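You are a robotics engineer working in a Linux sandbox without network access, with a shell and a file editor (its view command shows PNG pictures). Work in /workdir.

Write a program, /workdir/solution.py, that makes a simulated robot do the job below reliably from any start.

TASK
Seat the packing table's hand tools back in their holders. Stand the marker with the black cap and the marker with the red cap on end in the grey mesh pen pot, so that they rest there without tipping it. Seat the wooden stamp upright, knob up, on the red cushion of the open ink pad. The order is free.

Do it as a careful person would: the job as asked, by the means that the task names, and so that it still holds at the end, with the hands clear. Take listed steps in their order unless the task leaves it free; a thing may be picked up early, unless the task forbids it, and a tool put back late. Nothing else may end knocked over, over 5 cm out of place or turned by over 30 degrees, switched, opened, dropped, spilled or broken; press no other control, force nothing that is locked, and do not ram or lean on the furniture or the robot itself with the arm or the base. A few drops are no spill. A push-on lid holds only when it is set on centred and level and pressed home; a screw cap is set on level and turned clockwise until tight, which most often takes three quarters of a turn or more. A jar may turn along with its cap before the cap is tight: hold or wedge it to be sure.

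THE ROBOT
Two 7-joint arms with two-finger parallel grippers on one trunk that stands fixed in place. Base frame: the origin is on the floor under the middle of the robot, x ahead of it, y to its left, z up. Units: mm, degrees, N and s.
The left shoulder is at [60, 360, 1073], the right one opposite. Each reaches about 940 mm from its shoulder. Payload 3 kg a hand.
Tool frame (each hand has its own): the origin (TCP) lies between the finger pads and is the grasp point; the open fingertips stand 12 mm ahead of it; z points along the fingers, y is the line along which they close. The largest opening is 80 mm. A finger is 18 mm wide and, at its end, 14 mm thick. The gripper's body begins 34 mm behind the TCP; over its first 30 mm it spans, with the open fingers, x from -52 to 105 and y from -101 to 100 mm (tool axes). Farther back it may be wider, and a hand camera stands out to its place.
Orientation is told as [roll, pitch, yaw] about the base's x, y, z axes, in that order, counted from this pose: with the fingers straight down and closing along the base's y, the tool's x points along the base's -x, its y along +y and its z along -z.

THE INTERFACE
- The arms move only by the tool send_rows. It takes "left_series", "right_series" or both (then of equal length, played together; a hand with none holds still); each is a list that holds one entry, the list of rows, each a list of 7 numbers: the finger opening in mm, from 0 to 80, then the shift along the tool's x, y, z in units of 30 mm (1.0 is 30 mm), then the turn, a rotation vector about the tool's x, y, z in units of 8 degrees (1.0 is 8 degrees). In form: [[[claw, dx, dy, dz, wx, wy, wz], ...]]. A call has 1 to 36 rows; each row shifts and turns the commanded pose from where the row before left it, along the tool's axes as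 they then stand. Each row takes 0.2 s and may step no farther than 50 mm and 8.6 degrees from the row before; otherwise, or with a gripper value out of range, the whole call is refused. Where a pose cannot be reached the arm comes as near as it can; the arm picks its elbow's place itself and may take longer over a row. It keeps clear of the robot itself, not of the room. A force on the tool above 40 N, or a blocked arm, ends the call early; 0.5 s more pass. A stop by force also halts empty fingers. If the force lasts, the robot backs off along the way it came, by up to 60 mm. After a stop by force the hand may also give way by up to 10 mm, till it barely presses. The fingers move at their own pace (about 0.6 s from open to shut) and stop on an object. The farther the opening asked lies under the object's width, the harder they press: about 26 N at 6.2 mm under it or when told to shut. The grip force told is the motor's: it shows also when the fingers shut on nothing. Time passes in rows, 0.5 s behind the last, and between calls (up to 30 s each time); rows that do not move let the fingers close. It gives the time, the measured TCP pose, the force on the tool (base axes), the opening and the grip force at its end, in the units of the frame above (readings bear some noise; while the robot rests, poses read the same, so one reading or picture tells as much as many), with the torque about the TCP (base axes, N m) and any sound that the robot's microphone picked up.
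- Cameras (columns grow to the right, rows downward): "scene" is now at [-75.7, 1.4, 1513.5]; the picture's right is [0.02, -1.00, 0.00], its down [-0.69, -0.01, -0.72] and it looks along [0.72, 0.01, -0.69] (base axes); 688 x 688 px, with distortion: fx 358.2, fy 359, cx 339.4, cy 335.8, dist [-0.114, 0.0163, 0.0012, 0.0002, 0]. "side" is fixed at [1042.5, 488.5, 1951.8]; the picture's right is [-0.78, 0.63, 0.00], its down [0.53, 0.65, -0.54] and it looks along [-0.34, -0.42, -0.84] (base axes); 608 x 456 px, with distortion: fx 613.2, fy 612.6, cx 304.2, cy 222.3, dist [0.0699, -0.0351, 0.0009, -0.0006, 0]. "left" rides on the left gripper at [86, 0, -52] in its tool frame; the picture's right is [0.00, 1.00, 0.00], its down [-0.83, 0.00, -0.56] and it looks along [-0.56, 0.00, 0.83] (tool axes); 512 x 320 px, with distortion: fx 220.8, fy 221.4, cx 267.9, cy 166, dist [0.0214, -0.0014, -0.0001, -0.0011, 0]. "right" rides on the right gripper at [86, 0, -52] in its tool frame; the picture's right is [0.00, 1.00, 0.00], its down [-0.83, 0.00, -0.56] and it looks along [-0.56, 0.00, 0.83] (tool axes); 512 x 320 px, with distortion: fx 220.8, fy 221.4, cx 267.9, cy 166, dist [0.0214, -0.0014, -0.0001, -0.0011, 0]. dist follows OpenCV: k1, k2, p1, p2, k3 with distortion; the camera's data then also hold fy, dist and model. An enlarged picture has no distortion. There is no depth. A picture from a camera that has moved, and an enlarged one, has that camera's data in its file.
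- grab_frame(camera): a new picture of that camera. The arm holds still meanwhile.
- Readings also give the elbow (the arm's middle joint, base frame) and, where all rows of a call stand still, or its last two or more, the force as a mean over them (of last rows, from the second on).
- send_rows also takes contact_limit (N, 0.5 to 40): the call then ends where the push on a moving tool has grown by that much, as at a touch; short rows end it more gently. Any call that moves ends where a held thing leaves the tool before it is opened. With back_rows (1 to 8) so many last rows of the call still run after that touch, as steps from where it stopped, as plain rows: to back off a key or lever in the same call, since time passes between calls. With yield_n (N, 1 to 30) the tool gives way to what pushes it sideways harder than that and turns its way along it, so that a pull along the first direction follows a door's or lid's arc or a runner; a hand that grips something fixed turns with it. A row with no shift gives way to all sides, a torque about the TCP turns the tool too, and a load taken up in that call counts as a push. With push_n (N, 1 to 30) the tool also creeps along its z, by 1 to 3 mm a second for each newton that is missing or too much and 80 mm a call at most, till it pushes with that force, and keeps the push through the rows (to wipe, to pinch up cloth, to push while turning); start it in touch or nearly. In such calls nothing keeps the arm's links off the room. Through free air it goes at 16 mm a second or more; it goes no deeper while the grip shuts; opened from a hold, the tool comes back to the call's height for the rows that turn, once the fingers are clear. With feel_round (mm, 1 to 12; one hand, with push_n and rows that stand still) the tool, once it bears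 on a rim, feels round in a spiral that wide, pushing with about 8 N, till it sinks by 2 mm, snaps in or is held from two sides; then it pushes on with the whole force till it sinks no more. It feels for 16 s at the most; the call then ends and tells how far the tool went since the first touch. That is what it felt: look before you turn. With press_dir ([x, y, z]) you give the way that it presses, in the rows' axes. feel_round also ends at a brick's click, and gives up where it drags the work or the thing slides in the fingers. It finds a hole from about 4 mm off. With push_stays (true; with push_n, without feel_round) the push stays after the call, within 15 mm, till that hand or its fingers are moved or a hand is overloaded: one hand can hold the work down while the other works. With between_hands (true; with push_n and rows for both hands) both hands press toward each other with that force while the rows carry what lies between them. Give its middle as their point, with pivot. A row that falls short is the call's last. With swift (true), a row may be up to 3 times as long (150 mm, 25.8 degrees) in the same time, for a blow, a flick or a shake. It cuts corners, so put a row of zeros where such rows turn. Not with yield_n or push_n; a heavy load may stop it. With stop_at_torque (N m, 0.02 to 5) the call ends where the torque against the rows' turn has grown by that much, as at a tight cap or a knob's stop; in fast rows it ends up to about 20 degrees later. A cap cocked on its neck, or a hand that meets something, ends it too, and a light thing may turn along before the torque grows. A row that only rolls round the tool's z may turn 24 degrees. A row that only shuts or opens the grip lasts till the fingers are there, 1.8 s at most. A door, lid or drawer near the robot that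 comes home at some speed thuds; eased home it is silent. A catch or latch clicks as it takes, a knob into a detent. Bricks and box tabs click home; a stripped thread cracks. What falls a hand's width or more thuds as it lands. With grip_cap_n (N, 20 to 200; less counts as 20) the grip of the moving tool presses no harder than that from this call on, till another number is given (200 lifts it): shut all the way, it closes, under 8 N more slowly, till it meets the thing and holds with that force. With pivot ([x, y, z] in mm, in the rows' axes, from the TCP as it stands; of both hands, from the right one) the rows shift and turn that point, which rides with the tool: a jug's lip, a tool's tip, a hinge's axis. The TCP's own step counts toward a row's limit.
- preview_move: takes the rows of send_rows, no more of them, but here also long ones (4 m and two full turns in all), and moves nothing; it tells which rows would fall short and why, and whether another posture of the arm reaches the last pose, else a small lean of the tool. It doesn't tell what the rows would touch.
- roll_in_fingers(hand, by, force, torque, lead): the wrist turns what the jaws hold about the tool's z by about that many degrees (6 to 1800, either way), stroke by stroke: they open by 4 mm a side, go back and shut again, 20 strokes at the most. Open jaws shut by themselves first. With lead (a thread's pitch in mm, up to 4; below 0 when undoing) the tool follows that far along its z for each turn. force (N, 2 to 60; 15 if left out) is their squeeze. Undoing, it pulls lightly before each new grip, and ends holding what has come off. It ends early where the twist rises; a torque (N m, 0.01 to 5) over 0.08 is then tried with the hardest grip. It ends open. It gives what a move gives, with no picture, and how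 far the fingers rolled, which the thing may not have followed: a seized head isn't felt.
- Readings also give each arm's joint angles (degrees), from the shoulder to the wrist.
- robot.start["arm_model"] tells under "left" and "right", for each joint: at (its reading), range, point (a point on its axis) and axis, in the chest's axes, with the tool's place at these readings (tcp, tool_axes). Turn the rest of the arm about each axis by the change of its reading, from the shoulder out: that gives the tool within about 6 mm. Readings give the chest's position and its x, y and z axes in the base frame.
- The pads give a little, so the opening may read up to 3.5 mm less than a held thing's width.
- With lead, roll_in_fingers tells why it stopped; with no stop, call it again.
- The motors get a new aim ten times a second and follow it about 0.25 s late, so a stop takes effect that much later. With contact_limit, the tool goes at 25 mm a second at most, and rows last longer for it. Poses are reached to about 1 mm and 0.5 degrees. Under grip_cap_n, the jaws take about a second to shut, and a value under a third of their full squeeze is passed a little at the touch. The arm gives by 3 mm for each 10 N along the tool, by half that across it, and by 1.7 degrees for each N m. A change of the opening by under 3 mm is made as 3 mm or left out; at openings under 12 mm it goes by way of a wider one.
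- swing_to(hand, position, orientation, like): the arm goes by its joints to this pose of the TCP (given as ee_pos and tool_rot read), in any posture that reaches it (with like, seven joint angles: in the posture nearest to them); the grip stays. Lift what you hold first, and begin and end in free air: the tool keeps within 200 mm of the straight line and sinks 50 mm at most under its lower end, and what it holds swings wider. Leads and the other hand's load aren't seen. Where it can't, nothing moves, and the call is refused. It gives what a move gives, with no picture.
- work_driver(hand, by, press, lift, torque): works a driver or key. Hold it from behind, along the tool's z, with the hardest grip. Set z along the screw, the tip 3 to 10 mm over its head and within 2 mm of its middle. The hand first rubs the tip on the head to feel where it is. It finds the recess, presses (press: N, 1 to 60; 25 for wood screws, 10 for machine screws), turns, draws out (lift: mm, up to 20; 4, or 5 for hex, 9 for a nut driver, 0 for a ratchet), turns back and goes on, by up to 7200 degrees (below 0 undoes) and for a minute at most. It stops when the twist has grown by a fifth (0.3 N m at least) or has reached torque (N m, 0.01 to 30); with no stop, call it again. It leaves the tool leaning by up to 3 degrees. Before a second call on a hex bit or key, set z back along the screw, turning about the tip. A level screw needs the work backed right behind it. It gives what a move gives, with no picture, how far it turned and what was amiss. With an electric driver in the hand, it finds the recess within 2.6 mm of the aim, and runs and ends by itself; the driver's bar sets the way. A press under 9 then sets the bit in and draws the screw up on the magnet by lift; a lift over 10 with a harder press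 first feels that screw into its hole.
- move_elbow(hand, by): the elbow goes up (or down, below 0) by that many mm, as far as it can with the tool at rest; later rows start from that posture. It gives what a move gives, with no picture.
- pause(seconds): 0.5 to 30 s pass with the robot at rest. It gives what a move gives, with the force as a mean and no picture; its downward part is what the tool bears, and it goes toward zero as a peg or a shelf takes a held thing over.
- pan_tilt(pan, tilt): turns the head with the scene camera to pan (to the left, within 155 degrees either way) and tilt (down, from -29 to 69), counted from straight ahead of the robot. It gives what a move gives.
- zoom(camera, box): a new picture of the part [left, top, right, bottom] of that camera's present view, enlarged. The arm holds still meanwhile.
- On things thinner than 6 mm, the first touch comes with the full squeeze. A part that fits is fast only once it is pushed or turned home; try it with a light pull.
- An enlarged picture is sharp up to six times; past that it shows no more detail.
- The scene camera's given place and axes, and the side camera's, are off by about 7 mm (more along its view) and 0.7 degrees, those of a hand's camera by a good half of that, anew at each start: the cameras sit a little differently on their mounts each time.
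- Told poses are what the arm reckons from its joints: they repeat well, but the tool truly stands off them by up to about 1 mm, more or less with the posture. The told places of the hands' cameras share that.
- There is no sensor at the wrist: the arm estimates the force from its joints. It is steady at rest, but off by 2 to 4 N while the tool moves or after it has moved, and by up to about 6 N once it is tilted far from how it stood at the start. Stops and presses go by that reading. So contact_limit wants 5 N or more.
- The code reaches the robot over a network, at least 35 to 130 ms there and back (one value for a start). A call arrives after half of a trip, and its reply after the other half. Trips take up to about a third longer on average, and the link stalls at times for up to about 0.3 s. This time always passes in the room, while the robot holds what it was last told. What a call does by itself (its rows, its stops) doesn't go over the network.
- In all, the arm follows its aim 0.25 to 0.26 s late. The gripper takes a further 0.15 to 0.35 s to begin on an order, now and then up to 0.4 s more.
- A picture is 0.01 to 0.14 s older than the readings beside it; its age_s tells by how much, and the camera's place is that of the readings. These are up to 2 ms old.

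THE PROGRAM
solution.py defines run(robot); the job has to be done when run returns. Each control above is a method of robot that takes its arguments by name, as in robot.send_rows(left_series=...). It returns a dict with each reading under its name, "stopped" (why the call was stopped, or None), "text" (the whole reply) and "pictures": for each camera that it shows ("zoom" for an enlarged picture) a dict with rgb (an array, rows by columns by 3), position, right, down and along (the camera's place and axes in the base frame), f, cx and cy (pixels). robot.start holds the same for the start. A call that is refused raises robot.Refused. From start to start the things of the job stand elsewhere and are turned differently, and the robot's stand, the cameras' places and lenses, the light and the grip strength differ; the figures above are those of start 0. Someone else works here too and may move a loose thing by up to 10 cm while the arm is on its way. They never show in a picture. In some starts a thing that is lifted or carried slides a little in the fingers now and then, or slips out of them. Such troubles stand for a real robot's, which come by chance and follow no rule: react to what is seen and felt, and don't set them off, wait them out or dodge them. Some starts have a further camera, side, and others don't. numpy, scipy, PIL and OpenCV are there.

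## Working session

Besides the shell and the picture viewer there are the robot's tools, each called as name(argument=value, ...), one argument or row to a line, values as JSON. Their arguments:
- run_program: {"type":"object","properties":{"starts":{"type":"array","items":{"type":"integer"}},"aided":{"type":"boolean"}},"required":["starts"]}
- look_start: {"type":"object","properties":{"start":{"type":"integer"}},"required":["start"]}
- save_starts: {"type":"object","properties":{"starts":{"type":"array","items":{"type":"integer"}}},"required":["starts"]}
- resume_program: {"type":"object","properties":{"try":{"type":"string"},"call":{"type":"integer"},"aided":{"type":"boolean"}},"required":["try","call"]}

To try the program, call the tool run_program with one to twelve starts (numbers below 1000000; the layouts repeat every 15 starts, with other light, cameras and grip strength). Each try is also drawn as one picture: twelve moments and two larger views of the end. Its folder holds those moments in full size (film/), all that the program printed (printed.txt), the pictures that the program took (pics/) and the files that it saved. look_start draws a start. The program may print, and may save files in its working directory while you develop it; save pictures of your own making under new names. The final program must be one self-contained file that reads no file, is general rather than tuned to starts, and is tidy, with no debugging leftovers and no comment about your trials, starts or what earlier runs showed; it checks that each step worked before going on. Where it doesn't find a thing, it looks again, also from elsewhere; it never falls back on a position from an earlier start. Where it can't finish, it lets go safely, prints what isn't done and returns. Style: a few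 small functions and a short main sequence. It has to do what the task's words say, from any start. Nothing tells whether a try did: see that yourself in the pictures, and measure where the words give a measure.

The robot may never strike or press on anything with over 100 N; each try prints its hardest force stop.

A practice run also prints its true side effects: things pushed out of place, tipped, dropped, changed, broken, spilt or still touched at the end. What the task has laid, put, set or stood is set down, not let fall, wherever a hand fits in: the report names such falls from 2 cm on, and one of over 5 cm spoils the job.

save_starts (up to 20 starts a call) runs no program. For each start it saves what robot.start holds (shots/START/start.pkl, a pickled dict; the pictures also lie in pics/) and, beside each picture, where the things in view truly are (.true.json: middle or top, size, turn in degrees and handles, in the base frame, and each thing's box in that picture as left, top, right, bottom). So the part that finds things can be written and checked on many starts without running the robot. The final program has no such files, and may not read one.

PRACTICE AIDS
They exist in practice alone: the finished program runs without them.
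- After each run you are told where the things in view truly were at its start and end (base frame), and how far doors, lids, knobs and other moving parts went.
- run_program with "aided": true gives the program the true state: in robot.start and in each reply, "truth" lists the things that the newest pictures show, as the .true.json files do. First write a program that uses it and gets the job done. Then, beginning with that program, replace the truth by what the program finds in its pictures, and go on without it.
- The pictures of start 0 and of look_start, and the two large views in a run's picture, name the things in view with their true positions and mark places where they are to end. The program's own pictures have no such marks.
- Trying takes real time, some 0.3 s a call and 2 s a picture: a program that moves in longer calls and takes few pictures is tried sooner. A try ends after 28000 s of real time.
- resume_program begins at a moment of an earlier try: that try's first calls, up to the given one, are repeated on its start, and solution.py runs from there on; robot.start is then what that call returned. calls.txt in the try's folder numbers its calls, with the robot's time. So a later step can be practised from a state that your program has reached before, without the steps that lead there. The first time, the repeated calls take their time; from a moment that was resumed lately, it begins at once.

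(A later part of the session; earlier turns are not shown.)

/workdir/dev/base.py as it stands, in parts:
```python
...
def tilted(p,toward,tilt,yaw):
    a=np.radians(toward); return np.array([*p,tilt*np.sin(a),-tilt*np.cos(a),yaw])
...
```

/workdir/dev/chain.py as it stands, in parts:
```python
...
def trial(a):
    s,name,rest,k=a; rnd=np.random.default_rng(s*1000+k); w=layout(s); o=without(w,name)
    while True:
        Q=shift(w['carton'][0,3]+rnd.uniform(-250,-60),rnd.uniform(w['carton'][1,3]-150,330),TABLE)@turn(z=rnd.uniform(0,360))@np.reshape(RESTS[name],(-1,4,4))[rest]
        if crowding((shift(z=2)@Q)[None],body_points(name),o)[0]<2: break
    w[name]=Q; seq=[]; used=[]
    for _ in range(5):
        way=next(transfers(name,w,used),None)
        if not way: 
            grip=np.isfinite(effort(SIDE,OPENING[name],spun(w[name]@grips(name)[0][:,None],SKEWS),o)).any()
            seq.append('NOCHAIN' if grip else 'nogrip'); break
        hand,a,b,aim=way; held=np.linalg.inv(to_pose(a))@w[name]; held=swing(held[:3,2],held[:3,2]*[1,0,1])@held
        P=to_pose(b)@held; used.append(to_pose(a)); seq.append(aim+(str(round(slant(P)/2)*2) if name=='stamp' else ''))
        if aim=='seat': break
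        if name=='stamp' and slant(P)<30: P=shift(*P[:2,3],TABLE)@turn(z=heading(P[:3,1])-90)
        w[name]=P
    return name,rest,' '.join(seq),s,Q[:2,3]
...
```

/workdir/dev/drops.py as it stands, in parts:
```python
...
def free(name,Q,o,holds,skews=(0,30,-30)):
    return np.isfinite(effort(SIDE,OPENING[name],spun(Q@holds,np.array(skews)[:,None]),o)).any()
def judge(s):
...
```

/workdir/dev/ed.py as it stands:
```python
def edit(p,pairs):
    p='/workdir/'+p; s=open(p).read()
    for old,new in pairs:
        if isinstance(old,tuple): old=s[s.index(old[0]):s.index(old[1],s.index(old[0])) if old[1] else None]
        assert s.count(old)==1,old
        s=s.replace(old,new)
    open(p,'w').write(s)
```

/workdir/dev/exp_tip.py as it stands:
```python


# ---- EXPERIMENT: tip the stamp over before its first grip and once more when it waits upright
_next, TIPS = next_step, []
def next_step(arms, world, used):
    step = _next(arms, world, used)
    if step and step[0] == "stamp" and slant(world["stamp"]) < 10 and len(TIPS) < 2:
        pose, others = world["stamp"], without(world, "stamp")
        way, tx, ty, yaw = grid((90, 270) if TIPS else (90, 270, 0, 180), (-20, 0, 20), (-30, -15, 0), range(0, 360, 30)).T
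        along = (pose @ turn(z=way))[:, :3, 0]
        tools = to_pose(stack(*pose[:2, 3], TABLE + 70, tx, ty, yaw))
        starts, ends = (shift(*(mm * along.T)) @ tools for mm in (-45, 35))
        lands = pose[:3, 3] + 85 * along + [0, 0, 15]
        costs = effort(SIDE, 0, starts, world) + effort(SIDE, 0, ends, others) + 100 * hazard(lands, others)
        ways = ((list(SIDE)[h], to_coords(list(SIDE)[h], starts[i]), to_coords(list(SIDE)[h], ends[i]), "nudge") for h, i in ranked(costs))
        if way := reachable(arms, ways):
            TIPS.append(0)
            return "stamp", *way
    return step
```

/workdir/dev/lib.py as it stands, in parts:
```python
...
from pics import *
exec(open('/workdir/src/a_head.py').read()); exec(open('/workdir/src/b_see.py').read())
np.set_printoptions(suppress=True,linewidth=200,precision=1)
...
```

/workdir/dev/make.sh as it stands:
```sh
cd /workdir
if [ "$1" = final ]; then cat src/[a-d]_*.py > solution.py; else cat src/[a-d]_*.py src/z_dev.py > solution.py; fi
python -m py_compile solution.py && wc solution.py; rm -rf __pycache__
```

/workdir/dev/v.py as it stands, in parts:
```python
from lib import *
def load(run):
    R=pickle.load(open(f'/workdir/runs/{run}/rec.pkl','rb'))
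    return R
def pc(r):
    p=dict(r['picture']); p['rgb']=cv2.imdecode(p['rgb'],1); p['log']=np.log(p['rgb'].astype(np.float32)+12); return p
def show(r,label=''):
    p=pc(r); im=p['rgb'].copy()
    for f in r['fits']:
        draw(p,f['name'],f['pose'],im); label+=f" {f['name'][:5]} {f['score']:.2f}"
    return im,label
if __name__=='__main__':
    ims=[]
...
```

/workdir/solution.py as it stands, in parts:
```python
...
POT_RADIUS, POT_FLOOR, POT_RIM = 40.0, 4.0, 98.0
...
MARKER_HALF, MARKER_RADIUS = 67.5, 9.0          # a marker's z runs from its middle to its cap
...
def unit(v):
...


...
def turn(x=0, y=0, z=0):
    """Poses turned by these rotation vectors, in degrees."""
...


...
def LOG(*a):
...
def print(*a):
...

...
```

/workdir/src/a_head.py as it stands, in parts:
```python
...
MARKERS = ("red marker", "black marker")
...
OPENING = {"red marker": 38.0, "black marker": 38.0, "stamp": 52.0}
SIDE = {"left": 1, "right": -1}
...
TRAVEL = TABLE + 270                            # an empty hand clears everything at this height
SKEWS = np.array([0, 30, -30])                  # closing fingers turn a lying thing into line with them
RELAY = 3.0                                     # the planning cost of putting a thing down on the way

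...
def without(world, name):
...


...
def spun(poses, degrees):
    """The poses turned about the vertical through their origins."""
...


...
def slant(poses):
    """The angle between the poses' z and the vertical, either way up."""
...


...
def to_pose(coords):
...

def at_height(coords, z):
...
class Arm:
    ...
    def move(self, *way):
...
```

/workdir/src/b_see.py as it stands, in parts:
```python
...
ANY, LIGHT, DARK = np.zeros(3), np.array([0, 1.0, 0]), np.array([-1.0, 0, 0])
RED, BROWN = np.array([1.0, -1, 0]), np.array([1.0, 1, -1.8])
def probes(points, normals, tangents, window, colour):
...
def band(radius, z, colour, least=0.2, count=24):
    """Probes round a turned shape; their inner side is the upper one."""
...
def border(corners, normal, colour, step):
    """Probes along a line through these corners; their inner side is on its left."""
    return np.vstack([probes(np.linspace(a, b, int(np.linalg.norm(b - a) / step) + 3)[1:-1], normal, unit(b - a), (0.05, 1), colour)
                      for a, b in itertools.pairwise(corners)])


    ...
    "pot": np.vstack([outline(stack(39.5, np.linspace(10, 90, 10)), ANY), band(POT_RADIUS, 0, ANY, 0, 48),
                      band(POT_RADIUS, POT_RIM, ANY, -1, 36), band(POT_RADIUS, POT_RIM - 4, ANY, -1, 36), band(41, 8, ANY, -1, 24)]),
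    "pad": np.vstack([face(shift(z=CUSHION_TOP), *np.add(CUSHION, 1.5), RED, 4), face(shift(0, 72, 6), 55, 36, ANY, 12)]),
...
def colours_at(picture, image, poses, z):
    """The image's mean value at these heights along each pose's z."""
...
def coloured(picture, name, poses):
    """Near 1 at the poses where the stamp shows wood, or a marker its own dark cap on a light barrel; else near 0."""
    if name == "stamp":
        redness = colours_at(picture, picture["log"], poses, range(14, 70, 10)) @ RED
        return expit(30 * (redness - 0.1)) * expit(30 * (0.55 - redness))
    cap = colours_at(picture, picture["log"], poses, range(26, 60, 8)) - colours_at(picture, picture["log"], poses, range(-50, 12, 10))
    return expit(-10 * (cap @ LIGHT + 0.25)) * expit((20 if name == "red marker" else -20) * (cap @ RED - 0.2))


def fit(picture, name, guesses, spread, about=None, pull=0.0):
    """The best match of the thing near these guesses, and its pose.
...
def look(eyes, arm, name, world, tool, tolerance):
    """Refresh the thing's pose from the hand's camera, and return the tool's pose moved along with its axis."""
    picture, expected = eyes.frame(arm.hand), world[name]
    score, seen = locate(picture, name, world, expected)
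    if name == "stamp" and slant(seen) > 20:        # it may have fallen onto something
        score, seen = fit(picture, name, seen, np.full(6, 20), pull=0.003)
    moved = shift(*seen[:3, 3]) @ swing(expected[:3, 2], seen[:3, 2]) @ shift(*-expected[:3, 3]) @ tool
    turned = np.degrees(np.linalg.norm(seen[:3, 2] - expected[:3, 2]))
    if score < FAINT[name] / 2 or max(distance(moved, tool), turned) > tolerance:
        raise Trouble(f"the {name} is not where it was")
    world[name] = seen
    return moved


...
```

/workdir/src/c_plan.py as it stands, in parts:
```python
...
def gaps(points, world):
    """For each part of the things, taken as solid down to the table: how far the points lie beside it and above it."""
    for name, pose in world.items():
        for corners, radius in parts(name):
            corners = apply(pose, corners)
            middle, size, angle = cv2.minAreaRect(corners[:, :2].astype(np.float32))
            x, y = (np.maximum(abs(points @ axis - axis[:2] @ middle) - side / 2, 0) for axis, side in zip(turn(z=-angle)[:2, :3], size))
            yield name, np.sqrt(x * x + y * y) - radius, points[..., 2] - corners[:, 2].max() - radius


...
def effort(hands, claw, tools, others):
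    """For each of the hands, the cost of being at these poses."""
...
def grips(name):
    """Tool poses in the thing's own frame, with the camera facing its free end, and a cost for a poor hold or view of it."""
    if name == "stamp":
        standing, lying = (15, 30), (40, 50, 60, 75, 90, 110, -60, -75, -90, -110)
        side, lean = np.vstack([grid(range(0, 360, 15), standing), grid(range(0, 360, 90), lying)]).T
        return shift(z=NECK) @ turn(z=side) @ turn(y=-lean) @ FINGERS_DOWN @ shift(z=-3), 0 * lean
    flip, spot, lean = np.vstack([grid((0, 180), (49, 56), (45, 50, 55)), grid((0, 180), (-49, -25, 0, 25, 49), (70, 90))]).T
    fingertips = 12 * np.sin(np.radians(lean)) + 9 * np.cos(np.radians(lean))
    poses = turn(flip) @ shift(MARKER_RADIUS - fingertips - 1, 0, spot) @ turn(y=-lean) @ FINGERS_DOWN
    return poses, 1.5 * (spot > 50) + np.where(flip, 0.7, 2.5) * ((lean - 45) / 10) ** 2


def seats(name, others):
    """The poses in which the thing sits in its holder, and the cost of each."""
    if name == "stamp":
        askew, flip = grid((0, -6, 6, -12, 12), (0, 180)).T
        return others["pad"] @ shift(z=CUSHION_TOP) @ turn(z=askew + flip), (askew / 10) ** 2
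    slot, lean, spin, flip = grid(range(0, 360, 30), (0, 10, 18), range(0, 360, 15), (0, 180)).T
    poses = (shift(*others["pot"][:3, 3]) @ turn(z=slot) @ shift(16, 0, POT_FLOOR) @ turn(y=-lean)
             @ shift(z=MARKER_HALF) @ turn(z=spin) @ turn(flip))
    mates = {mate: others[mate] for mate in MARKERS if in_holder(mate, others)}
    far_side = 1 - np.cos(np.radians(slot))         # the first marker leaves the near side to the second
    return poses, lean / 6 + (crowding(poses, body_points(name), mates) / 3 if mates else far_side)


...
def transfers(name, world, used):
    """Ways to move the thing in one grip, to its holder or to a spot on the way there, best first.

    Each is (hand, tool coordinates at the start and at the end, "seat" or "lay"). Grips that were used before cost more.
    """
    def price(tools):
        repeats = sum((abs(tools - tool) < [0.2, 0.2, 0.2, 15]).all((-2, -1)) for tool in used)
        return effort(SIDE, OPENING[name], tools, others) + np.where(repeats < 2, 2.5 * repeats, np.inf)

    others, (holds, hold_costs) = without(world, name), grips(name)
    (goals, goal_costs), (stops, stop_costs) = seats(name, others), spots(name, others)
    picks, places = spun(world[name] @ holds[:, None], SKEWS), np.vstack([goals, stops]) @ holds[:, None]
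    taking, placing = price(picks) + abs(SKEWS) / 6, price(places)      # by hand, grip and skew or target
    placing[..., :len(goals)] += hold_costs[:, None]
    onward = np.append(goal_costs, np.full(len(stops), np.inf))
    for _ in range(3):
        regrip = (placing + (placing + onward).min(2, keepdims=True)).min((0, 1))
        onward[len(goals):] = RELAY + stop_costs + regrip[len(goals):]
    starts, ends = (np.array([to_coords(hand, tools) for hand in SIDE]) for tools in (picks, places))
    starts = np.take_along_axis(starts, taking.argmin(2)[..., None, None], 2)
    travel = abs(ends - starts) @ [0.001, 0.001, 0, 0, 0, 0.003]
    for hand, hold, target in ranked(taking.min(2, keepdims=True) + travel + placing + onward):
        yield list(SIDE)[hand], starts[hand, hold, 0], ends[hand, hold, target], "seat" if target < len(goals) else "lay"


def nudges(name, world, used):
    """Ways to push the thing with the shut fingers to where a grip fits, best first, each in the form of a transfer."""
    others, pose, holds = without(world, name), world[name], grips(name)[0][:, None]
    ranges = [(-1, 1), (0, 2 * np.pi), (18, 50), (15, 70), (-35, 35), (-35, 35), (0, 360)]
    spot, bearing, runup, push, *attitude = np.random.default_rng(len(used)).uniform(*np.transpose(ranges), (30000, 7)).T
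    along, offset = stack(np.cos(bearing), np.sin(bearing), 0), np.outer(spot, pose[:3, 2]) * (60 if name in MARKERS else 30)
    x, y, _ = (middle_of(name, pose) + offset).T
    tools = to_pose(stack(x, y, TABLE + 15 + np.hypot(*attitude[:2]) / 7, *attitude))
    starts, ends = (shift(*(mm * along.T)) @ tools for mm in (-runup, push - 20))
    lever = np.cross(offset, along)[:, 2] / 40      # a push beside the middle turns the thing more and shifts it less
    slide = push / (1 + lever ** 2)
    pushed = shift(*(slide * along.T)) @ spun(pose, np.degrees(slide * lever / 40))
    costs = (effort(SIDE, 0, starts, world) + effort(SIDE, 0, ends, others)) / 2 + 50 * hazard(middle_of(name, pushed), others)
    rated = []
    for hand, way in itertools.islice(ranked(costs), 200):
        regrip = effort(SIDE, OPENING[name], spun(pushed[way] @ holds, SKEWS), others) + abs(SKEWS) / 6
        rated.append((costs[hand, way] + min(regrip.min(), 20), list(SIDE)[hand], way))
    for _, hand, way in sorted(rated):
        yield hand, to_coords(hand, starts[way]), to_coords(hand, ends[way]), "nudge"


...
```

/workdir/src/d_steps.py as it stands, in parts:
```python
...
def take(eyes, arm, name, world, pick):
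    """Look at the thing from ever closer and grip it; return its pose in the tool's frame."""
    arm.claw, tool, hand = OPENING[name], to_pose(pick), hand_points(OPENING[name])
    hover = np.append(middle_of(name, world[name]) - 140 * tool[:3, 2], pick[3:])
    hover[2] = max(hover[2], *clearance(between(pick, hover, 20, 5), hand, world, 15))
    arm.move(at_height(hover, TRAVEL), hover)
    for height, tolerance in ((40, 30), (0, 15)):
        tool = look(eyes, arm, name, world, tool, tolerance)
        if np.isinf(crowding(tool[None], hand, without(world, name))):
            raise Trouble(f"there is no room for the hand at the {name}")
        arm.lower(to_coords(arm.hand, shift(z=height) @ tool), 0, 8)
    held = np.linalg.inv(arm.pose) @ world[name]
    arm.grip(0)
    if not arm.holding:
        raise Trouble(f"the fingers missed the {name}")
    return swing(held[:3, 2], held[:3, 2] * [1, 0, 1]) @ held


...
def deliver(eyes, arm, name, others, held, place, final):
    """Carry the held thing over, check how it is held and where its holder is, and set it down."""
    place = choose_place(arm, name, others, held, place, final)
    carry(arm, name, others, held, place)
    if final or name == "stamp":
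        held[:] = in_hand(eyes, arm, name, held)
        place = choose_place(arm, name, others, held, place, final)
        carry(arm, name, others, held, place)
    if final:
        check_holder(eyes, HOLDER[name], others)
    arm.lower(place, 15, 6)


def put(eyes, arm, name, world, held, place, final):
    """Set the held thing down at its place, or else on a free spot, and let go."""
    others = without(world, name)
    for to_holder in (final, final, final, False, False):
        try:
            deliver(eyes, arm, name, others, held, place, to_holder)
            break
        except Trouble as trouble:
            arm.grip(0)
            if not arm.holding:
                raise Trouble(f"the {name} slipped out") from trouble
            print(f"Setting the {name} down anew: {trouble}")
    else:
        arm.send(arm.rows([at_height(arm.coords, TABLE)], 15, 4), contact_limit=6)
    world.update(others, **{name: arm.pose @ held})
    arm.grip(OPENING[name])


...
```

```bash
cd /workdir; grep -A62 "stamp HELD 0.21" runs/018_start11/log.txt | grep -v "fit.*scene" | sed -E "s/SURVEY.*('stamp': \([^)]*\)).*/   \1/" | cut -c1-200 | grep -v -E "send_rows \w+ 1  "; ls runs/018_start6; grep -n -E "20[23]\.[0-9]" runs/018_start6/calls.txt | cut -c1-400;  grep -n -E "26[34]\.[0-9]" runs/018_start10/calls.txt | cut -c1-400
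```

```text
    fit #105 left f=221 stamp HELD 0.21 [667. 273. 823.] slant 7 err [-0. -3. -9.]
PRINT Setting the stamp down anew: there is no place for the stamp as it is held
PRINT Setting the stamp down anew: there is no place for the stamp as it is held
PRINT Setting the stamp down anew: there is no place for the stamp as it is held
   send_rows left 19  t 382.2 [781.4, 278.7, 812.6] [-2.4, -24.1, -55.6] w 13.9 [ -2.  47.   7.  92.  30.  32. -78.]  
    fit #106 left f=221 stamp HELD 0.22 [785. 274. 812.] slant 86 err [ 5. -8.  3.]
   send_rows left 3  t 384.5 [781.0, 278.9, 804.2] [3.3, -21.6, -59.0] w 13.9 [  1.  47.   5.  94.  27.  26. -78.]  
   send_rows left 2 6 t 387.3 [780.9, 277.4, 783.6] [3.0, -21.9, -58.4] w 13.9 [  0.  49.   6.  93.  28.  25. -78.] stopped in row 2 (left hand): the force on the tool changed by as much as was asked;
   send_rows left 8  t 390.7 [781.3, 277.1, 1029.0] [2.9, -21.8, -58.3] w 51.8 [  2.  26.   2.  93.  20.  47. -66.]  
   swing_to left 0  t 394.5 [429.9, 470.3, 1129.8] [0.0, -12.1, -40.3] w 79.8 [-13. -35.  -7. 145.   7.  64. -62.]  
    fit #118 left f=956 black marker 0.65 [703. -80. 832.] slant 0 err [-1. -4.  1.]
   'stamp': ([781.0, 279.0, 775.0], 89)
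PRINT STEP stamp left final [779. 282. 778. -26. -17. -58.] [667. 274. 816.  58.  15. -76.]
   send_rows left 15  t 409.8 [743.9, 341.6, 895.4] [0.1, -30.9, -57.3] w 51.8 [ -3.  31.   1. 106.  47.  36. -96.]  
    fit #119 left f=221 stamp 0.58 [779. 281. 775.] slant 89 err [ 0. -1. -1.]
    fit #119 left f=221 stamp 0.58 [779. 281. 775.] slant 89 err [ 0. -1. -1.]
   send_rows left 2  t 412.9 [776.7, 283.7, 894.7] [-0.2, -30.7, -57.1] w 51.8 [  2.  36.   2.  98.  44.  35. -88.]  
   send_rows left 6 8 t 416.6 [777.4, 283.6, 818.3] [0.0, -31.3, -57.2] w 51.8 [ -1.  45.   5.  96.  48.  30. -95.]  
    fit #120 left f=221 stamp 0.33 [780. 278. 775.] slant 89 err [ 1. -4. -1.]
    fit #120 left f=221 stamp 0.35 [780. 279. 776.] slant 88 err [ 1. -3. -0.]
   send_rows left 3 8 t 421.7 [777.3, 282.0, 778.3] [-0.3, -31.7, -57.1] w 51.8 [ -1.  50.   6.  93.  50.  28. -98.]  
   send_rows left 22  t 428.4 [666.7, 272.9, 831.2] [0.5, 59.6, -75.0] w 13.9 [ 51.  61. -40.  83. -14.  81. -52.]  
    fit #121 left f=221 stamp HELD 0.19 [668. 281. 830.] slant 10 err [ 2.  5. -2.]
   send_rows left 3  t 430.7 [666.4, 269.2, 833.2] [-7.8, 51.2, -80.9] w 13.9 [ 48.  57. -37.  84. -10.  79. -57.]  
   send_rows left 2 6 t 433.9 [666.3, 268.6, 817.8] [-8.0, 50.8, -81.0] w 13.9 [ 47.  58. -36.  83.  -9.  78. -56.]  
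   send_rows left 10 6 t 435.4 [666.5, 268.5, 815.6] [-7.9, 50.8, -80.9] w 13.9 [ 47.  59. -36.  83.  -9.  78. -56.] stopped in row 4 (left hand): the force on the tool changed by as much as was asked
   send_rows left 7  t 438.7 [666.4, 270.2, 1030.1] [-7.9, 50.6, -80.9] w 51.9 [ 51.  41. -42.  82. -17.  94. -64.]  
   swing_to left 0  t 443.0 [429.7, 470.0, 1130.5] [0.0, -12.2, -39.7] w 79.9 [-13. -35.  -7. 145.   7.  64. -62.]  
    fit #135 left f=956 black marker 0.66 [704. -80. 832.] slant 0 err [-0. -4.  1.]
   'stamp': ([662.0, 263.0, 813.0], 0)
PRINT STEP stamp left final [ 663.  263.  819.   -4.   14. -165.] [ 666.  276.  817.   -3.   15. -168.]
   send_rows left 25  t 461.5 [695.5, 271.3, 947.4] [-0.1, -15.2, -164.9] w 51.9 [   4.   32.    2.   90.    4.   73. -160.]  
    fit #136 left f=221 stamp 0.59 [664. 267. 812.] slant 0 err [ 1.  2. -0.]
   send_rows left 6 8 t 467.8 [665.3, 266.8, 856.9] [0.0, -14.9, -164.5] w 51.9 [   4.   34.    4.  101.    4.   59. -160.]  
calls.txt
film
film.png
log.txt
pics
printed.txt
rec.pkl
solution.py
122:122 203.2 s send_rows
171:171 263.3 s send_rows
172:172 264.5 s send_rows
```

```bash
cd /workdir/dev; python v.py 018_start6:54,55 018_start10:35,75,76,86,184 018_start11:105 018_start9:34
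```

```text
(no output)
```

View /workdir/dev/a.png

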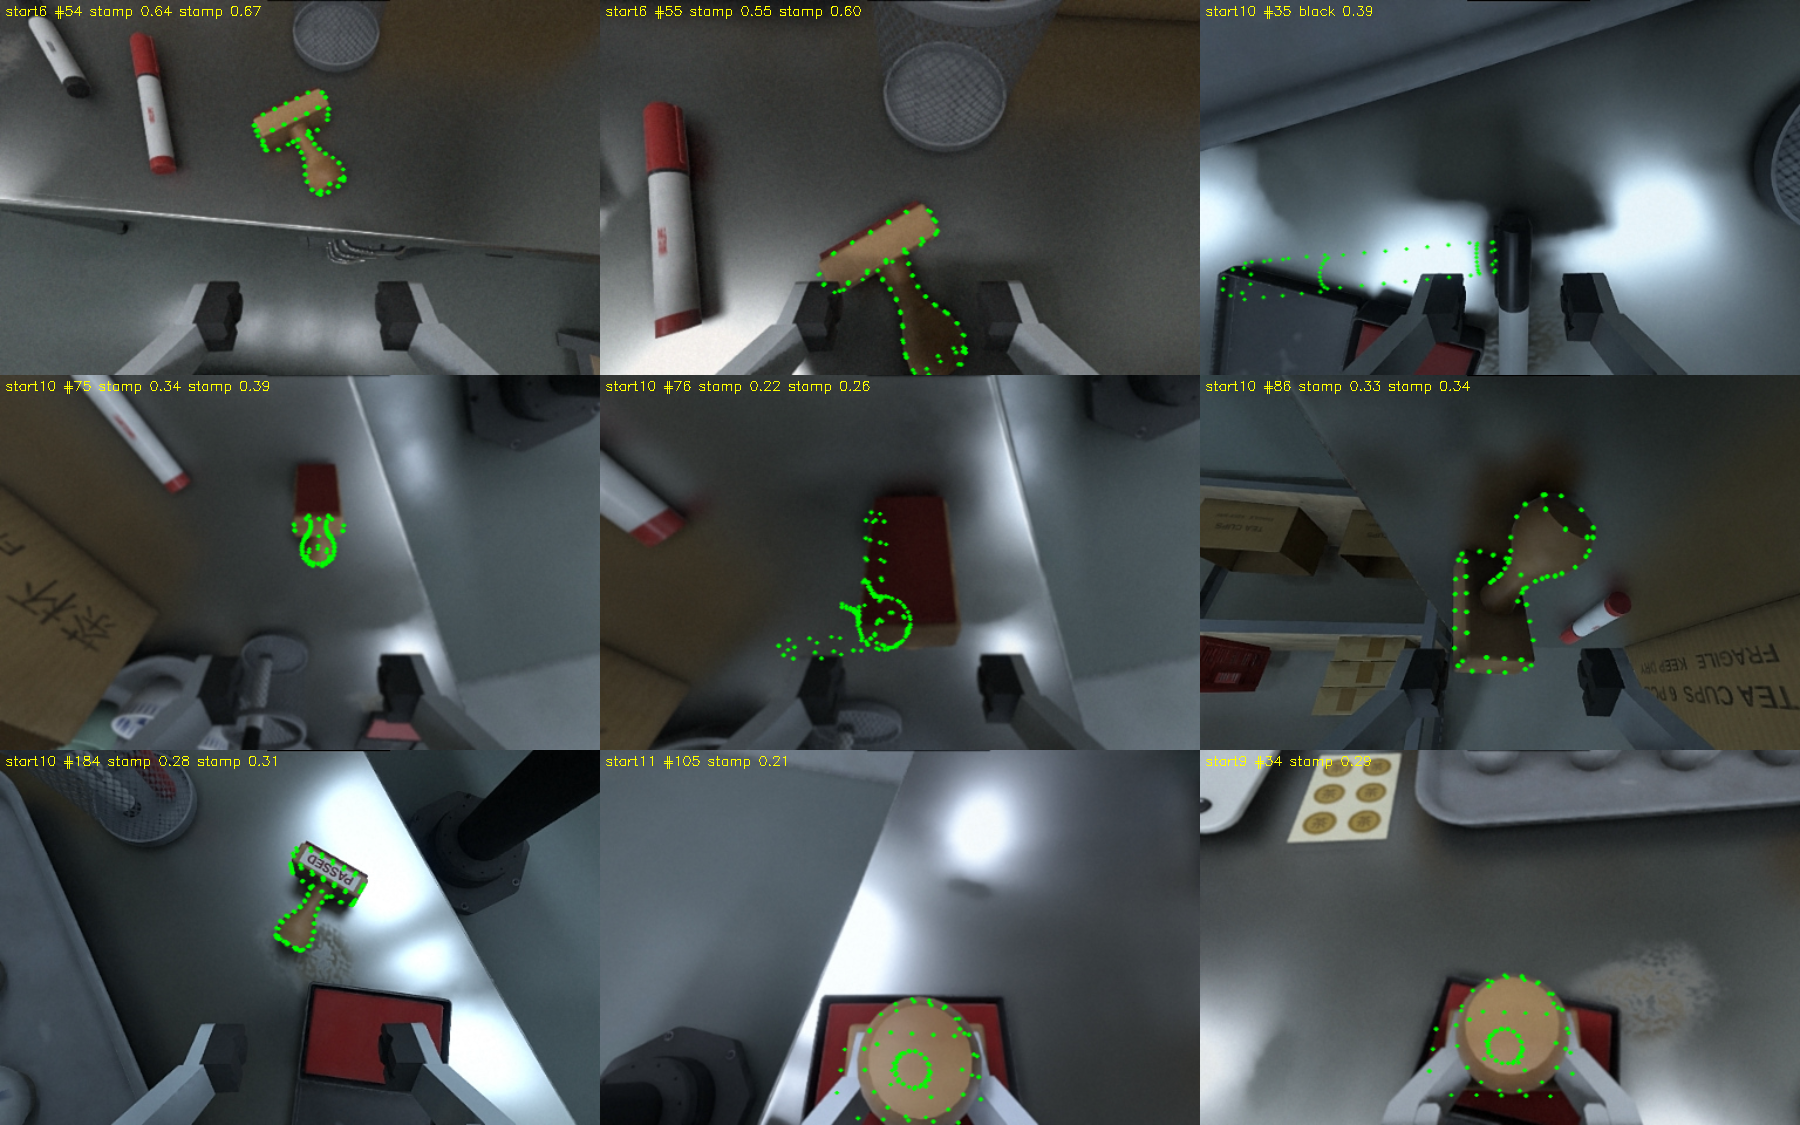

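```bash
cd /workdir/dev; cat > /tmp/e.py <<'EOF'
import sys; sys.path.insert(0,'/workdir/dev')
from ed import edit
edit('src/a_head.py',[
("SKEWS = np.array([0, 30, -30])                  # closing fingers turn a lying thing into line with them\n",""),
])
edit('src/b_see.py',[
("""        score, seen = fit(picture, name, seen, np.full(6, 20), pull=0.003)
""","""        tilted = fit(picture, name, seen, np.full(6, 20), pull=0.003)
        score, seen = tilted if tilted[0] > score + 0.08 else (score, seen)
"""),
])
edit('src/c_plan.py',[
("(40, 50, 60, 75, 90, 110, -60, -75, -90, -110)","(40, 50, 60, 75, 90, -75, -90, -110)"),
("def seats(name, others):",'''def pickups(name, pose):
    """Tool poses by grip and skew, and the cost of each skew: the closing fingers turn a marker into line."""
    skews = np.array([0, 30, -30] if name in MARKERS else [0])
    return spun(pose @ grips(name)[0][:, None], skews), abs(skews) / 6


def seats(name, others):'''),
("""    picks, places = spun(world[name] @ holds[:, None], SKEWS), np.vstack([goals, stops]) @ holds[:, None]
    taking, placing = price(picks) + abs(SKEWS) / 6, price(places)      # by hand, grip and skew or target
""","""    (picks, skew_costs), places = pickups(name, world[name]), np.vstack([goals, stops]) @ holds[:, None]
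    taking, placing = price(picks) + skew_costs, price(places)      # by hand, grip and skew or target
"""),
("    others, pose, holds = without(world, name), world[name], grips(name)[0][:, None]\n","    others, pose = without(world, name), world[name]\n"),
("""        regrip = effort(SIDE, OPENING[name], spun(pushed[way] @ holds, SKEWS), others) + abs(SKEWS) / 6
""","""        picks, skew_costs = pickups(name, pushed[way])
        regrip = effort(SIDE, OPENING[name], picks, others) + skew_costs
"""),
])
edit('src/d_steps.py',[
("""    if final or name == "stamp":
""","""    if slant(to_pose(place) @ held) < 45:
"""),
("arm.move(at_height(hover, TRAVEL), hover)","arm.move(at_height(pick, TRAVEL), hover)"),
])
EOF
python /tmp/e.py; sed -i 's/spun(w\[name\]@grips(name)\[0\]\[:,None\],SKEWS)/pickups(name,w[name])[0]/' chain.py; sed -i 's/spun(Q@holds,np.array(skews)\[:,None\])/pickups(name,Q)[0]/' drops.py;  time python chain.py "[('stamp',1),('stamp',2)]" 4; python drops.py; python nud.py
```

```text
('stamp', 1, 'lay0 seat0') 9 
('stamp', 1, 'lay88 lay0 seat0') 1 
('stamp', 1, 'lay88 seat0') 5 
('stamp', 1, 'lay90 lay0 seat0') 1 
('stamp', 1, 'lay90 seat0') 18 
('stamp', 1, 'nogrip') 14 [(0, 795, -227), (2, 798, -102), (4, 708, -309), (5, 635, -181), (6, 704, -144), (7, 751, -420)]
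('stamp', 1, 'seat0') 12 
('stamp', 2, 'lay22 seat0') 33 
('stamp', 2, 'lay72 lay22 seat0') 13 
('stamp', 2, 'nogrip') 14 [(2, 805, 316), (3, 789, 192), (4, 708, -309), (5, 576, -192), (5, 711, -234), (5, 620, -139)]
['stamp'] {'ok': 95.0, 'off': 0.5, 'stuck': 4.5}
('red marker', 'black marker') {'ok': 94.0, 'stuck': 2.8, 'pot': 2.7, 'off': 0.5}
78 Counter({(True, 1): 48, (True, 2): 10, (False, 0): 8, (False, 1): 7, (False, 3): 2, (False, 2): 2, (True, 3): 1}) time 3.27392231602954
real	2m40.363s
user	4m52.752s
sys	0m3.313s
```

```bash
cd /workdir; sh dev/make.sh; cat dev/exp_tip.py >> solution.py
```

```text
  985  6317 49282 solution.py
```

run_program(
  starts=[12,13,14,17,19,25],
  aided=true,
)

```text
start 12: the program ran to its end; ended at 309 s after 195 calls; force stops 0; side effects: none; picture: runs/019_start12/film.png
truly, at the start (base frame, mm): marker pen middle [652.0, 155.0, 769.0], turned 44.0 degrees; pen pot top [785.0, 10.0, 764.0], turned -74.0 degrees; marker pen middle [662.0, -217.0, 769.0], turned 178.0 degrees; inspection stamp middle [704.0, -342.0, 798.0], turned 75.0 degrees; ink pad top [728.0, 282.0, 774.0], turned -27.0 degrees; ink pad middle [744.0, 314.0, 768.0], turned -27.0 degrees; pen pot middle [785.0, 10.0, 809.0], turned -74.0 degrees; shipping box middle [975.0, -280.0, 825.0], turned -90.0 degrees
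truly, at the end (base frame, mm): marker pen middle [803.0, 12.0, 831.0], turned -81.0 degrees; pen pot top [785.0, 10.0, 764.0], turned -74.0 degrees; marker pen middle [768.0, 7.0, 831.0], turned 4.0 degrees; inspection stamp middle [728.0, 277.0, 812.0], turned 149.0 degrees; ink pad top [728.0, 282.0, 774.0], turned -27.0 degrees
truly, parts that move: top drawer slides from 0 (shut) to 315 (open) mm: 0 at the start, 0 to 0 on the way, 0 at the end; second drawer slides from 0 (shut) to 315 (open) mm: 0 at the start, 0 to 0 on the way, 0 at the end
black marker left seat; stamp right nudge; stamp right lay; stamp left nudge; stamp left seat; red marker left seat; Done: both markers stand in the pot and the stamp sits on the pad.

start 13: the program ran to its end; ended at 323 s after 218 calls; force stops 0; side effects: none; picture: runs/019_start13/film.png
truly, at the start (base frame, mm): marker pen middle [679.0, 34.0, 769.0], turned -125.0 degrees; pen pot top [796.0, -5.0, 764.0], turned -20.0 degrees; marker pen middle [690.0, -265.0, 769.0], turned -1.0 degrees; inspection stamp middle [793.0, -438.0, 798.0], turned -18.0 degrees; ink pad top [767.0, 196.0, 774.0], turned 2.0 degrees; ink pad middle [766.0, 232.0, 768.0], turned 2.0 degrees; pen pot middle [796.0, -5.0, 809.0], turned -20.0 degrees; gold label sticker middle [895.0, 315.0, 760.0], turned -90.0 degrees; gold label sticker middle [895.0, 355.0, 760.0], turned -90.0 degrees; blue and white tea cup middle [968.0, 193.0, 794.0], turned 25.0 degrees; blue and white tea cup middle [966.0, 93.0, 794.0], turned 51.0 degrees; gold label sticker middle [935.0, 315.0, 760.0], turned -90.0 degrees; sticker backing card middle [935.0, 335.0, 760.0], turned -90.0 degrees; gold label sticker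 middle [935.0, 355.0, 760.0], turned -90.0 degrees; check scale tare button middle [896.0, 440.0, 779.0], slid to -0.0 (shut 0.0, open 2.0)
truly, at the end (base frame, mm): marker pen middle [813.0, -4.0, 831.0], turned -56.0 degrees; pen pot top [796.0, -5.0, 764.0], turned -20.0 degrees; marker pen middle [779.0, -3.0, 831.0], turned -5.0 degrees; inspection stamp middle [766.0, 199.0, 812.0], turned 2.0 degrees; ink pad top [767.0, 196.0, 774.0], turned 2.0 degrees
truly, parts that move: check scale tare button slides from 0 (shut) to 2 (open) mm: -0 at the start, -0 to -0 on the way, -0 at the end; top drawer slides from 0 (shut) to 315 (open) mm: 0 at the start, 0 to 0 on the way, 0 at the end; second drawer slides from 0 (shut) to 315 (open) mm: 0 at the start, 0 to 0 on the way, 0 at the end
stamp right nudge; black marker left seat; red marker left seat; stamp right nudge; stamp right lay; stamp left seat; Done: both markers stand in the pot and the stamp sits on the pad.

start 14: the program ran to its end; ended at 314 s after 202 calls; force stops 0; side effects: none; picture: runs/019_start14/film.png
truly, at the start (base frame, mm): marker pen middle [792.0, 67.0, 769.0], turned 18.0 degrees; pen pot top [855.0, -144.0, 764.0], turned 174.0 degrees; marker pen middle [745.0, -325.0, 769.0], turned 28.0 degrees; inspection stamp middle [715.0, -445.0, 798.0], turned -76.0 degrees; ink pad top [747.0, 260.0, 774.0], turned 5.0 degrees; ink pad middle [744.0, 296.0, 768.0], turned 5.0 degrees; pen pot middle [855.0, -144.0, 809.0], turned 174.0 degrees
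truly, at the end (base frame, mm): marker pen middle [837.0, -143.0, 831.0], turned -3.0 degrees; pen pot top [855.0, -144.0, 764.0], turned 174.0 degrees; marker pen middle [870.0, -143.0, 831.0], turned 22.0 degrees; inspection stamp middle [743.0, 258.0, 812.0], turned -176.0 degrees; ink pad top [747.0, 260.0, 774.0], turned 5.0 degrees
truly, parts that move: top drawer slides from 0 (shut) to 315 (open) mm: 0 at the start, 0 to 0 on the way, 0 at the end; second drawer slides from 0 (shut) to 315 (open) mm: 0 at the start, 0 to 0 on the way, 0 at the end
stamp right nudge; stamp right lay; stamp left seat; red marker right lay; red marker right seat; black marker right seat; Done: both markers stand in the pot and the stamp sits on the pad.

start 17: the program ran to its end; ended at 462 s after 293 calls; force stops 0; side effects: none; picture: runs/019_start17/film.png
truly, at the start (base frame, mm): marker pen middle [647.0, 75.0, 769.0], turned -54.0 degrees; pen pot top [783.0, 53.0, 764.0], turned 173.0 degrees; marker pen middle [707.0, -261.0, 769.0], turned 146.0 degrees; inspection stamp middle [649.0, -441.0, 798.0], turned 33.0 degrees; ink pad top [688.0, 280.0, 774.0], turned 96.0 degrees; ink pad middle [652.0, 276.0, 768.0], turned 96.0 degrees; pen pot middle [783.0, 53.0, 809.0], turned 173.0 degrees; blue and white tea cup middle [966.0, 192.0, 794.0], turned 51.0 degrees; blue and white tea cup middle [958.0, 98.0, 794.0], turned -52.0 degrees; blue and white tea cup middle [968.0, 293.0, 794.0], turned 25.0 degrees; blue and white tea cup middle [956.0, 1.0, 794.0], turned 3.0 degrees; shipping box middle [975.0, -280.0, 825.0], turned -90.0 degrees; gold label sticker middle [895.0, 415.0, 760.0], turned -90.0 degrees
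truly, at the end (base frame, mm): marker pen middle [800.0, 50.0, 831.0], turned 54.0 degrees; pen pot top [783.0, 53.0, 764.0], turned 173.0 degrees; marker pen middle [769.0, 50.0, 831.0], turned 2.0 degrees; inspection stamp middle [692.0, 278.0, 812.0], turned -81.0 degrees; ink pad top [688.0, 280.0, 774.0], turned 96.0 degrees
truly, parts that move: top drawer slides from 0 (shut) to 315 (open) mm: 0 at the start, 0 to 0 on the way, 0 at the end; second drawer slides from 0 (shut) to 315 (open) mm: 0 at the start, 0 to 0 on the way, 0 at the end
stamp right nudge; stamp right lay; stamp right lay; stamp right nudge; black marker right seat; red marker right seat; stamp right nudge; stamp right nudge; stamp right lay; stamp left seat; Done: both markers stand in the pot and the stamp sits on the pad.

start 19: the program ran to its end; ended at 406 s after 267 calls; force stops 0; side effects: none; picture: runs/019_start19/film.png
truly, at the start (base frame, mm): marker pen middle [587.0, 105.0, 769.0], turned -109.0 degrees; pen pot top [746.0, -188.0, 764.0], turned 160.0 degrees; marker pen middle [602.0, -156.0, 769.0], turned 2.0 degrees; inspection stamp middle [573.0, -353.0, 798.0], turned -71.0 degrees; ink pad top [707.0, 267.0, 774.0], turned 85.0 degrees; pen pot middle [746.0, -188.0, 809.0], turned 160.0 degrees; ink pad middle [671.0, 270.0, 768.0], turned 85.0 degrees; shipping box middle [925.0, -330.0, 825.0], turned -90.0 degrees; blue and white tea cup middle [908.0, 48.0, 794.0], turned -52.0 degrees; blue and white tea cup middle [916.0, 143.0, 794.0], turned 51.0 degrees
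truly, at the end (base frame, mm): marker pen middle [729.0, -192.0, 831.0], turned 4.0 degrees; pen pot top [746.0, -188.0, 764.0], turned 160.0 degrees; marker pen middle [758.0, -180.0, 831.0], turned -48.0 degrees; inspection stamp middle [702.0, 265.0, 812.0], turned 84.0 degrees; ink pad top [707.0, 267.0, 774.0], turned 85.0 degrees
truly, parts that move: top drawer slides from 0 (shut) to 315 (open) mm: 0 at the start, 0 to 0 on the way, 0 at the end; second drawer slides from 0 (shut) to 315 (open) mm: 0 at the start, 0 to 0 on the way, 0 at the end; check scale tare button slides from 0 (shut) to 2 (open) mm: -0 at the start, -0 to -0 on the way, -0 at the end
stamp right nudge; stamp right lay; stamp right lay; stamp left nudge; red marker left seat; black marker left seat; stamp left lay; stamp right lay; stamp left seat; Done: both markers stand in the pot and the stamp sits on the pad.

start 25: the program ran to its end; ended at 458 s after 289 calls; force stops 0; side effects: none; picture: runs/019_start25/film.png
truly, at the start (base frame, mm): marker pen middle [752.0, 64.0, 769.0], turned -19.0 degrees; pen pot top [786.0, -36.0, 764.0], turned -98.0 degrees; marker pen middle [735.0, -319.0, 769.0], turned -91.0 degrees; inspection stamp middle [619.0, -253.0, 798.0], turned 65.0 degrees; ink pad top [703.0, 225.0, 774.0], turned -33.0 degrees; ink pad middle [723.0, 255.0, 768.0], turned -33.0 degrees; pen pot middle [786.0, -36.0, 809.0], turned -98.0 degrees; shipping box middle [975.0, -330.0, 825.0], turned -90.0 degrees
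truly, at the end (base frame, mm): marker pen middle [802.0, -40.0, 831.0], turned 72.0 degrees; pen pot top [786.0, -36.0, 764.0], turned -97.0 degrees; marker pen middle [768.0, -37.0, 831.0], turned -2.0 degrees; inspection stamp middle [700.0, 218.0, 812.0], turned -36.0 degrees; ink pad top [703.0, 225.0, 774.0], turned -34.0 degrees
truly, parts that move: top drawer slides from 0 (shut) to 315 (open) mm: 0 at the start, 0 to 0 on the way, 0 at the end; second drawer slides from 0 (shut) to 315 (open) mm: 0 at the start, 0 to 0 on the way, 0 at the end
black marker right seat; stamp right nudge; stamp right lay; stamp left lay; stamp left nudge; red marker right lay; red marker right seat; stamp left lay; stamp left seat; Done: both markers stand in the pot and the stamp sits on the pad.
```

```bash
cd /workdir; mkdir -p dev/old/src_019; cp src/*.py dev/old/src_019/; sh dev/make.sh final; python - <<'EOF'
import ast,re,collections
s=open('/workdir/solution.py').read(); t=ast.parse(s)
names=[]
for n in ast.walk(t):
    if isinstance(n,(ast.FunctionDef,ast.ClassDef)): names.append(n.name)
    if isinstance(n,(ast.Import,ast.ImportFrom)): names+=[a.asname or a.name for a in n.names]
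for n in t.body:
    if isinstance(n,ast.Assign): names+=[x.id for tg in n.targets for x in ast.walk(tg) if isinstance(x,ast.Name)]
print('unused:',[n for n in names if len(re.findall(r'\b'+n+r'\b',s))<2])
for i,l in enumerate(s.split('\n'),1):
    if len(l)>128: print(i,len(l),l.strip()[:90])
print([(n.name,n.end_lineno-n.lineno+1) for n in ast.walk(t) if isinstance(n,ast.FunctionDef) and n.end_lineno-n.lineno>17])
print(re.findall(r'.*(?:truth|pickle|open\(|LOG|trial|start \d).*',s))
EOF
```

```text
  922  5941 46050 solution.py
unused: ['run']
266 132 return np.vstack([probes(np.linspace(a, b, int(np.linalg.norm(b - a) / step) + 3)[1:-1], n
277 137 band(8.3, -60, LIGHT), band(8.3, 18, -LIGHT), band(8, -MARKER_HALF, ANY, -1, 8), band(7, M
296 133 band(POT_RADIUS, POT_RIM, ANY, -1, 36), band(POT_RADIUS, POT_RIM - 4, ANY, -1, 36), band(4
371 135 cap = colours_at(picture, picture["log"], poses, range(26, 60, 8)) - colours_at(picture, p
597 137 x, y = (np.maximum(abs(points @ axis - axis[:2] @ middle) - side / 2, 0) for axis, side in
[('fit', 25), ('resting', 20), ('survey', 19), ('route', 22), ('transfers', 23), ('nudges', 20)]
['        trial = np.append(start, end)', '        if not any((abs(trial - other) < 12).all() for other in refused):', '            refused.append(trial)']
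```

```bash
cd /workdir/dev; cat > /tmp/e.py <<'EOF'
import sys; sys.path.insert(0,'/workdir/dev')
from ed import edit
edit('src/b_see.py',[
("""    return np.vstack([probes(np.linspace(a, b, int(np.linalg.norm(b - a) / step) + 3)[1:-1], normal, unit(b - a), (0.05, 1), colour)
                      for a, b in itertools.pairwise(corners)])""",
"""    lines = (np.linspace(a, b, int(np.linalg.norm(b - a) / step) + 3) for a, b in itertools.pairwise(corners))
    return np.vstack([probes(line[1:-1], normal, unit(line[-1] - line[0]), (0.05, 1), colour) for line in lines])"""),
("""band(8.3, -60, LIGHT), band(8.3, 18, -LIGHT), band(8, -MARKER_HALF""","""band(8.3, -60, LIGHT), band(8.3, 18, -LIGHT),
                      band(8, -MARKER_HALF"""),
("""band(POT_RADIUS, POT_RIM - 4, ANY, -1, 36), band(41""","""band(POT_RADIUS, POT_RIM - 4, ANY, -1, 36),
                      band(41"""),
("""    cap = colours_at(picture, picture["log"], poses, range(26, 60, 8)) - colours_at(picture, picture["log"], poses, range(-50, 12, 10))
    return expit(-10 * (cap @ LIGHT + 0.25)) * expit((20 if name == "red marker" else -20) * (cap @ RED - 0.2))""",
"""    cap, barrel = (colours_at(picture, picture["log"], poses, z) for z in (range(26, 60, 8), range(-50, 12, 10)))
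    lightness, redness = (cap - barrel) @ LIGHT, (cap - barrel) @ RED
    return expit(-10 * (lightness + 0.25)) * expit((20 if name == "red marker" else -20) * (redness - 0.2))"""),
])
edit('src/c_plan.py',[
("""            x, y = (np.maximum(abs(points @ axis - axis[:2] @ middle) - side / 2, 0) for axis, side in zip(turn(z=-angle)[:2, :3], size))
""","""            x, y = (np.maximum(abs(points @ axis - axis[:2] @ middle) - side / 2, 0)
                    for axis, side in zip(turn(z=-angle)[:2, :3], size))
"""),
("trial = np.append(start, end)","both = np.append(start, end)"),("abs(trial - other)","abs(both - other)"),("refused.append(trial)","refused.append(both)"),
('''"""Tool poses in the thing's own frame, with the camera facing its free end, and a cost for a poor hold or view of it."""''',
 '''"""Tool poses in the thing's own frame, and for each a cost for a poor hold or view of the thing over its holder."""'''),
])
edit('src/d_steps.py',[
('''"""Carry the held thing over, check how it is held and where its holder is, and set it down."""''',
 '''"""Carry the held thing over, refresh its pose in the hand, check where its holder is, and set it down."""'''),
("    for to_holder in (final, final, final, False, False):\n","    for to_holder in 3 * [final] + 2 * [False]:\n"),
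])
EOF
python /tmp/e.py; cd ..; sh dev/make.sh final; awk 'length>128' solution.py; tail -130 solution.py | head -5
```

```text
  926  5960 46179 solution.py
        to_pad, to_pot = (distance(world[name], world.get(holder, np.eye(4))) for holder in ("pad", "pot"))
        return (len(used[name]) // 4, *((170, 0) if name == "stamp" else (min(to_pad, 171), to_pot)))

    todo = [name for name, holder in HOLDER.items() if name in world and holder in world and not in_holder(name, world)]
    for ways, name in itertools.product((transfers, nudges), sorted(todo, key=urgency)):
```

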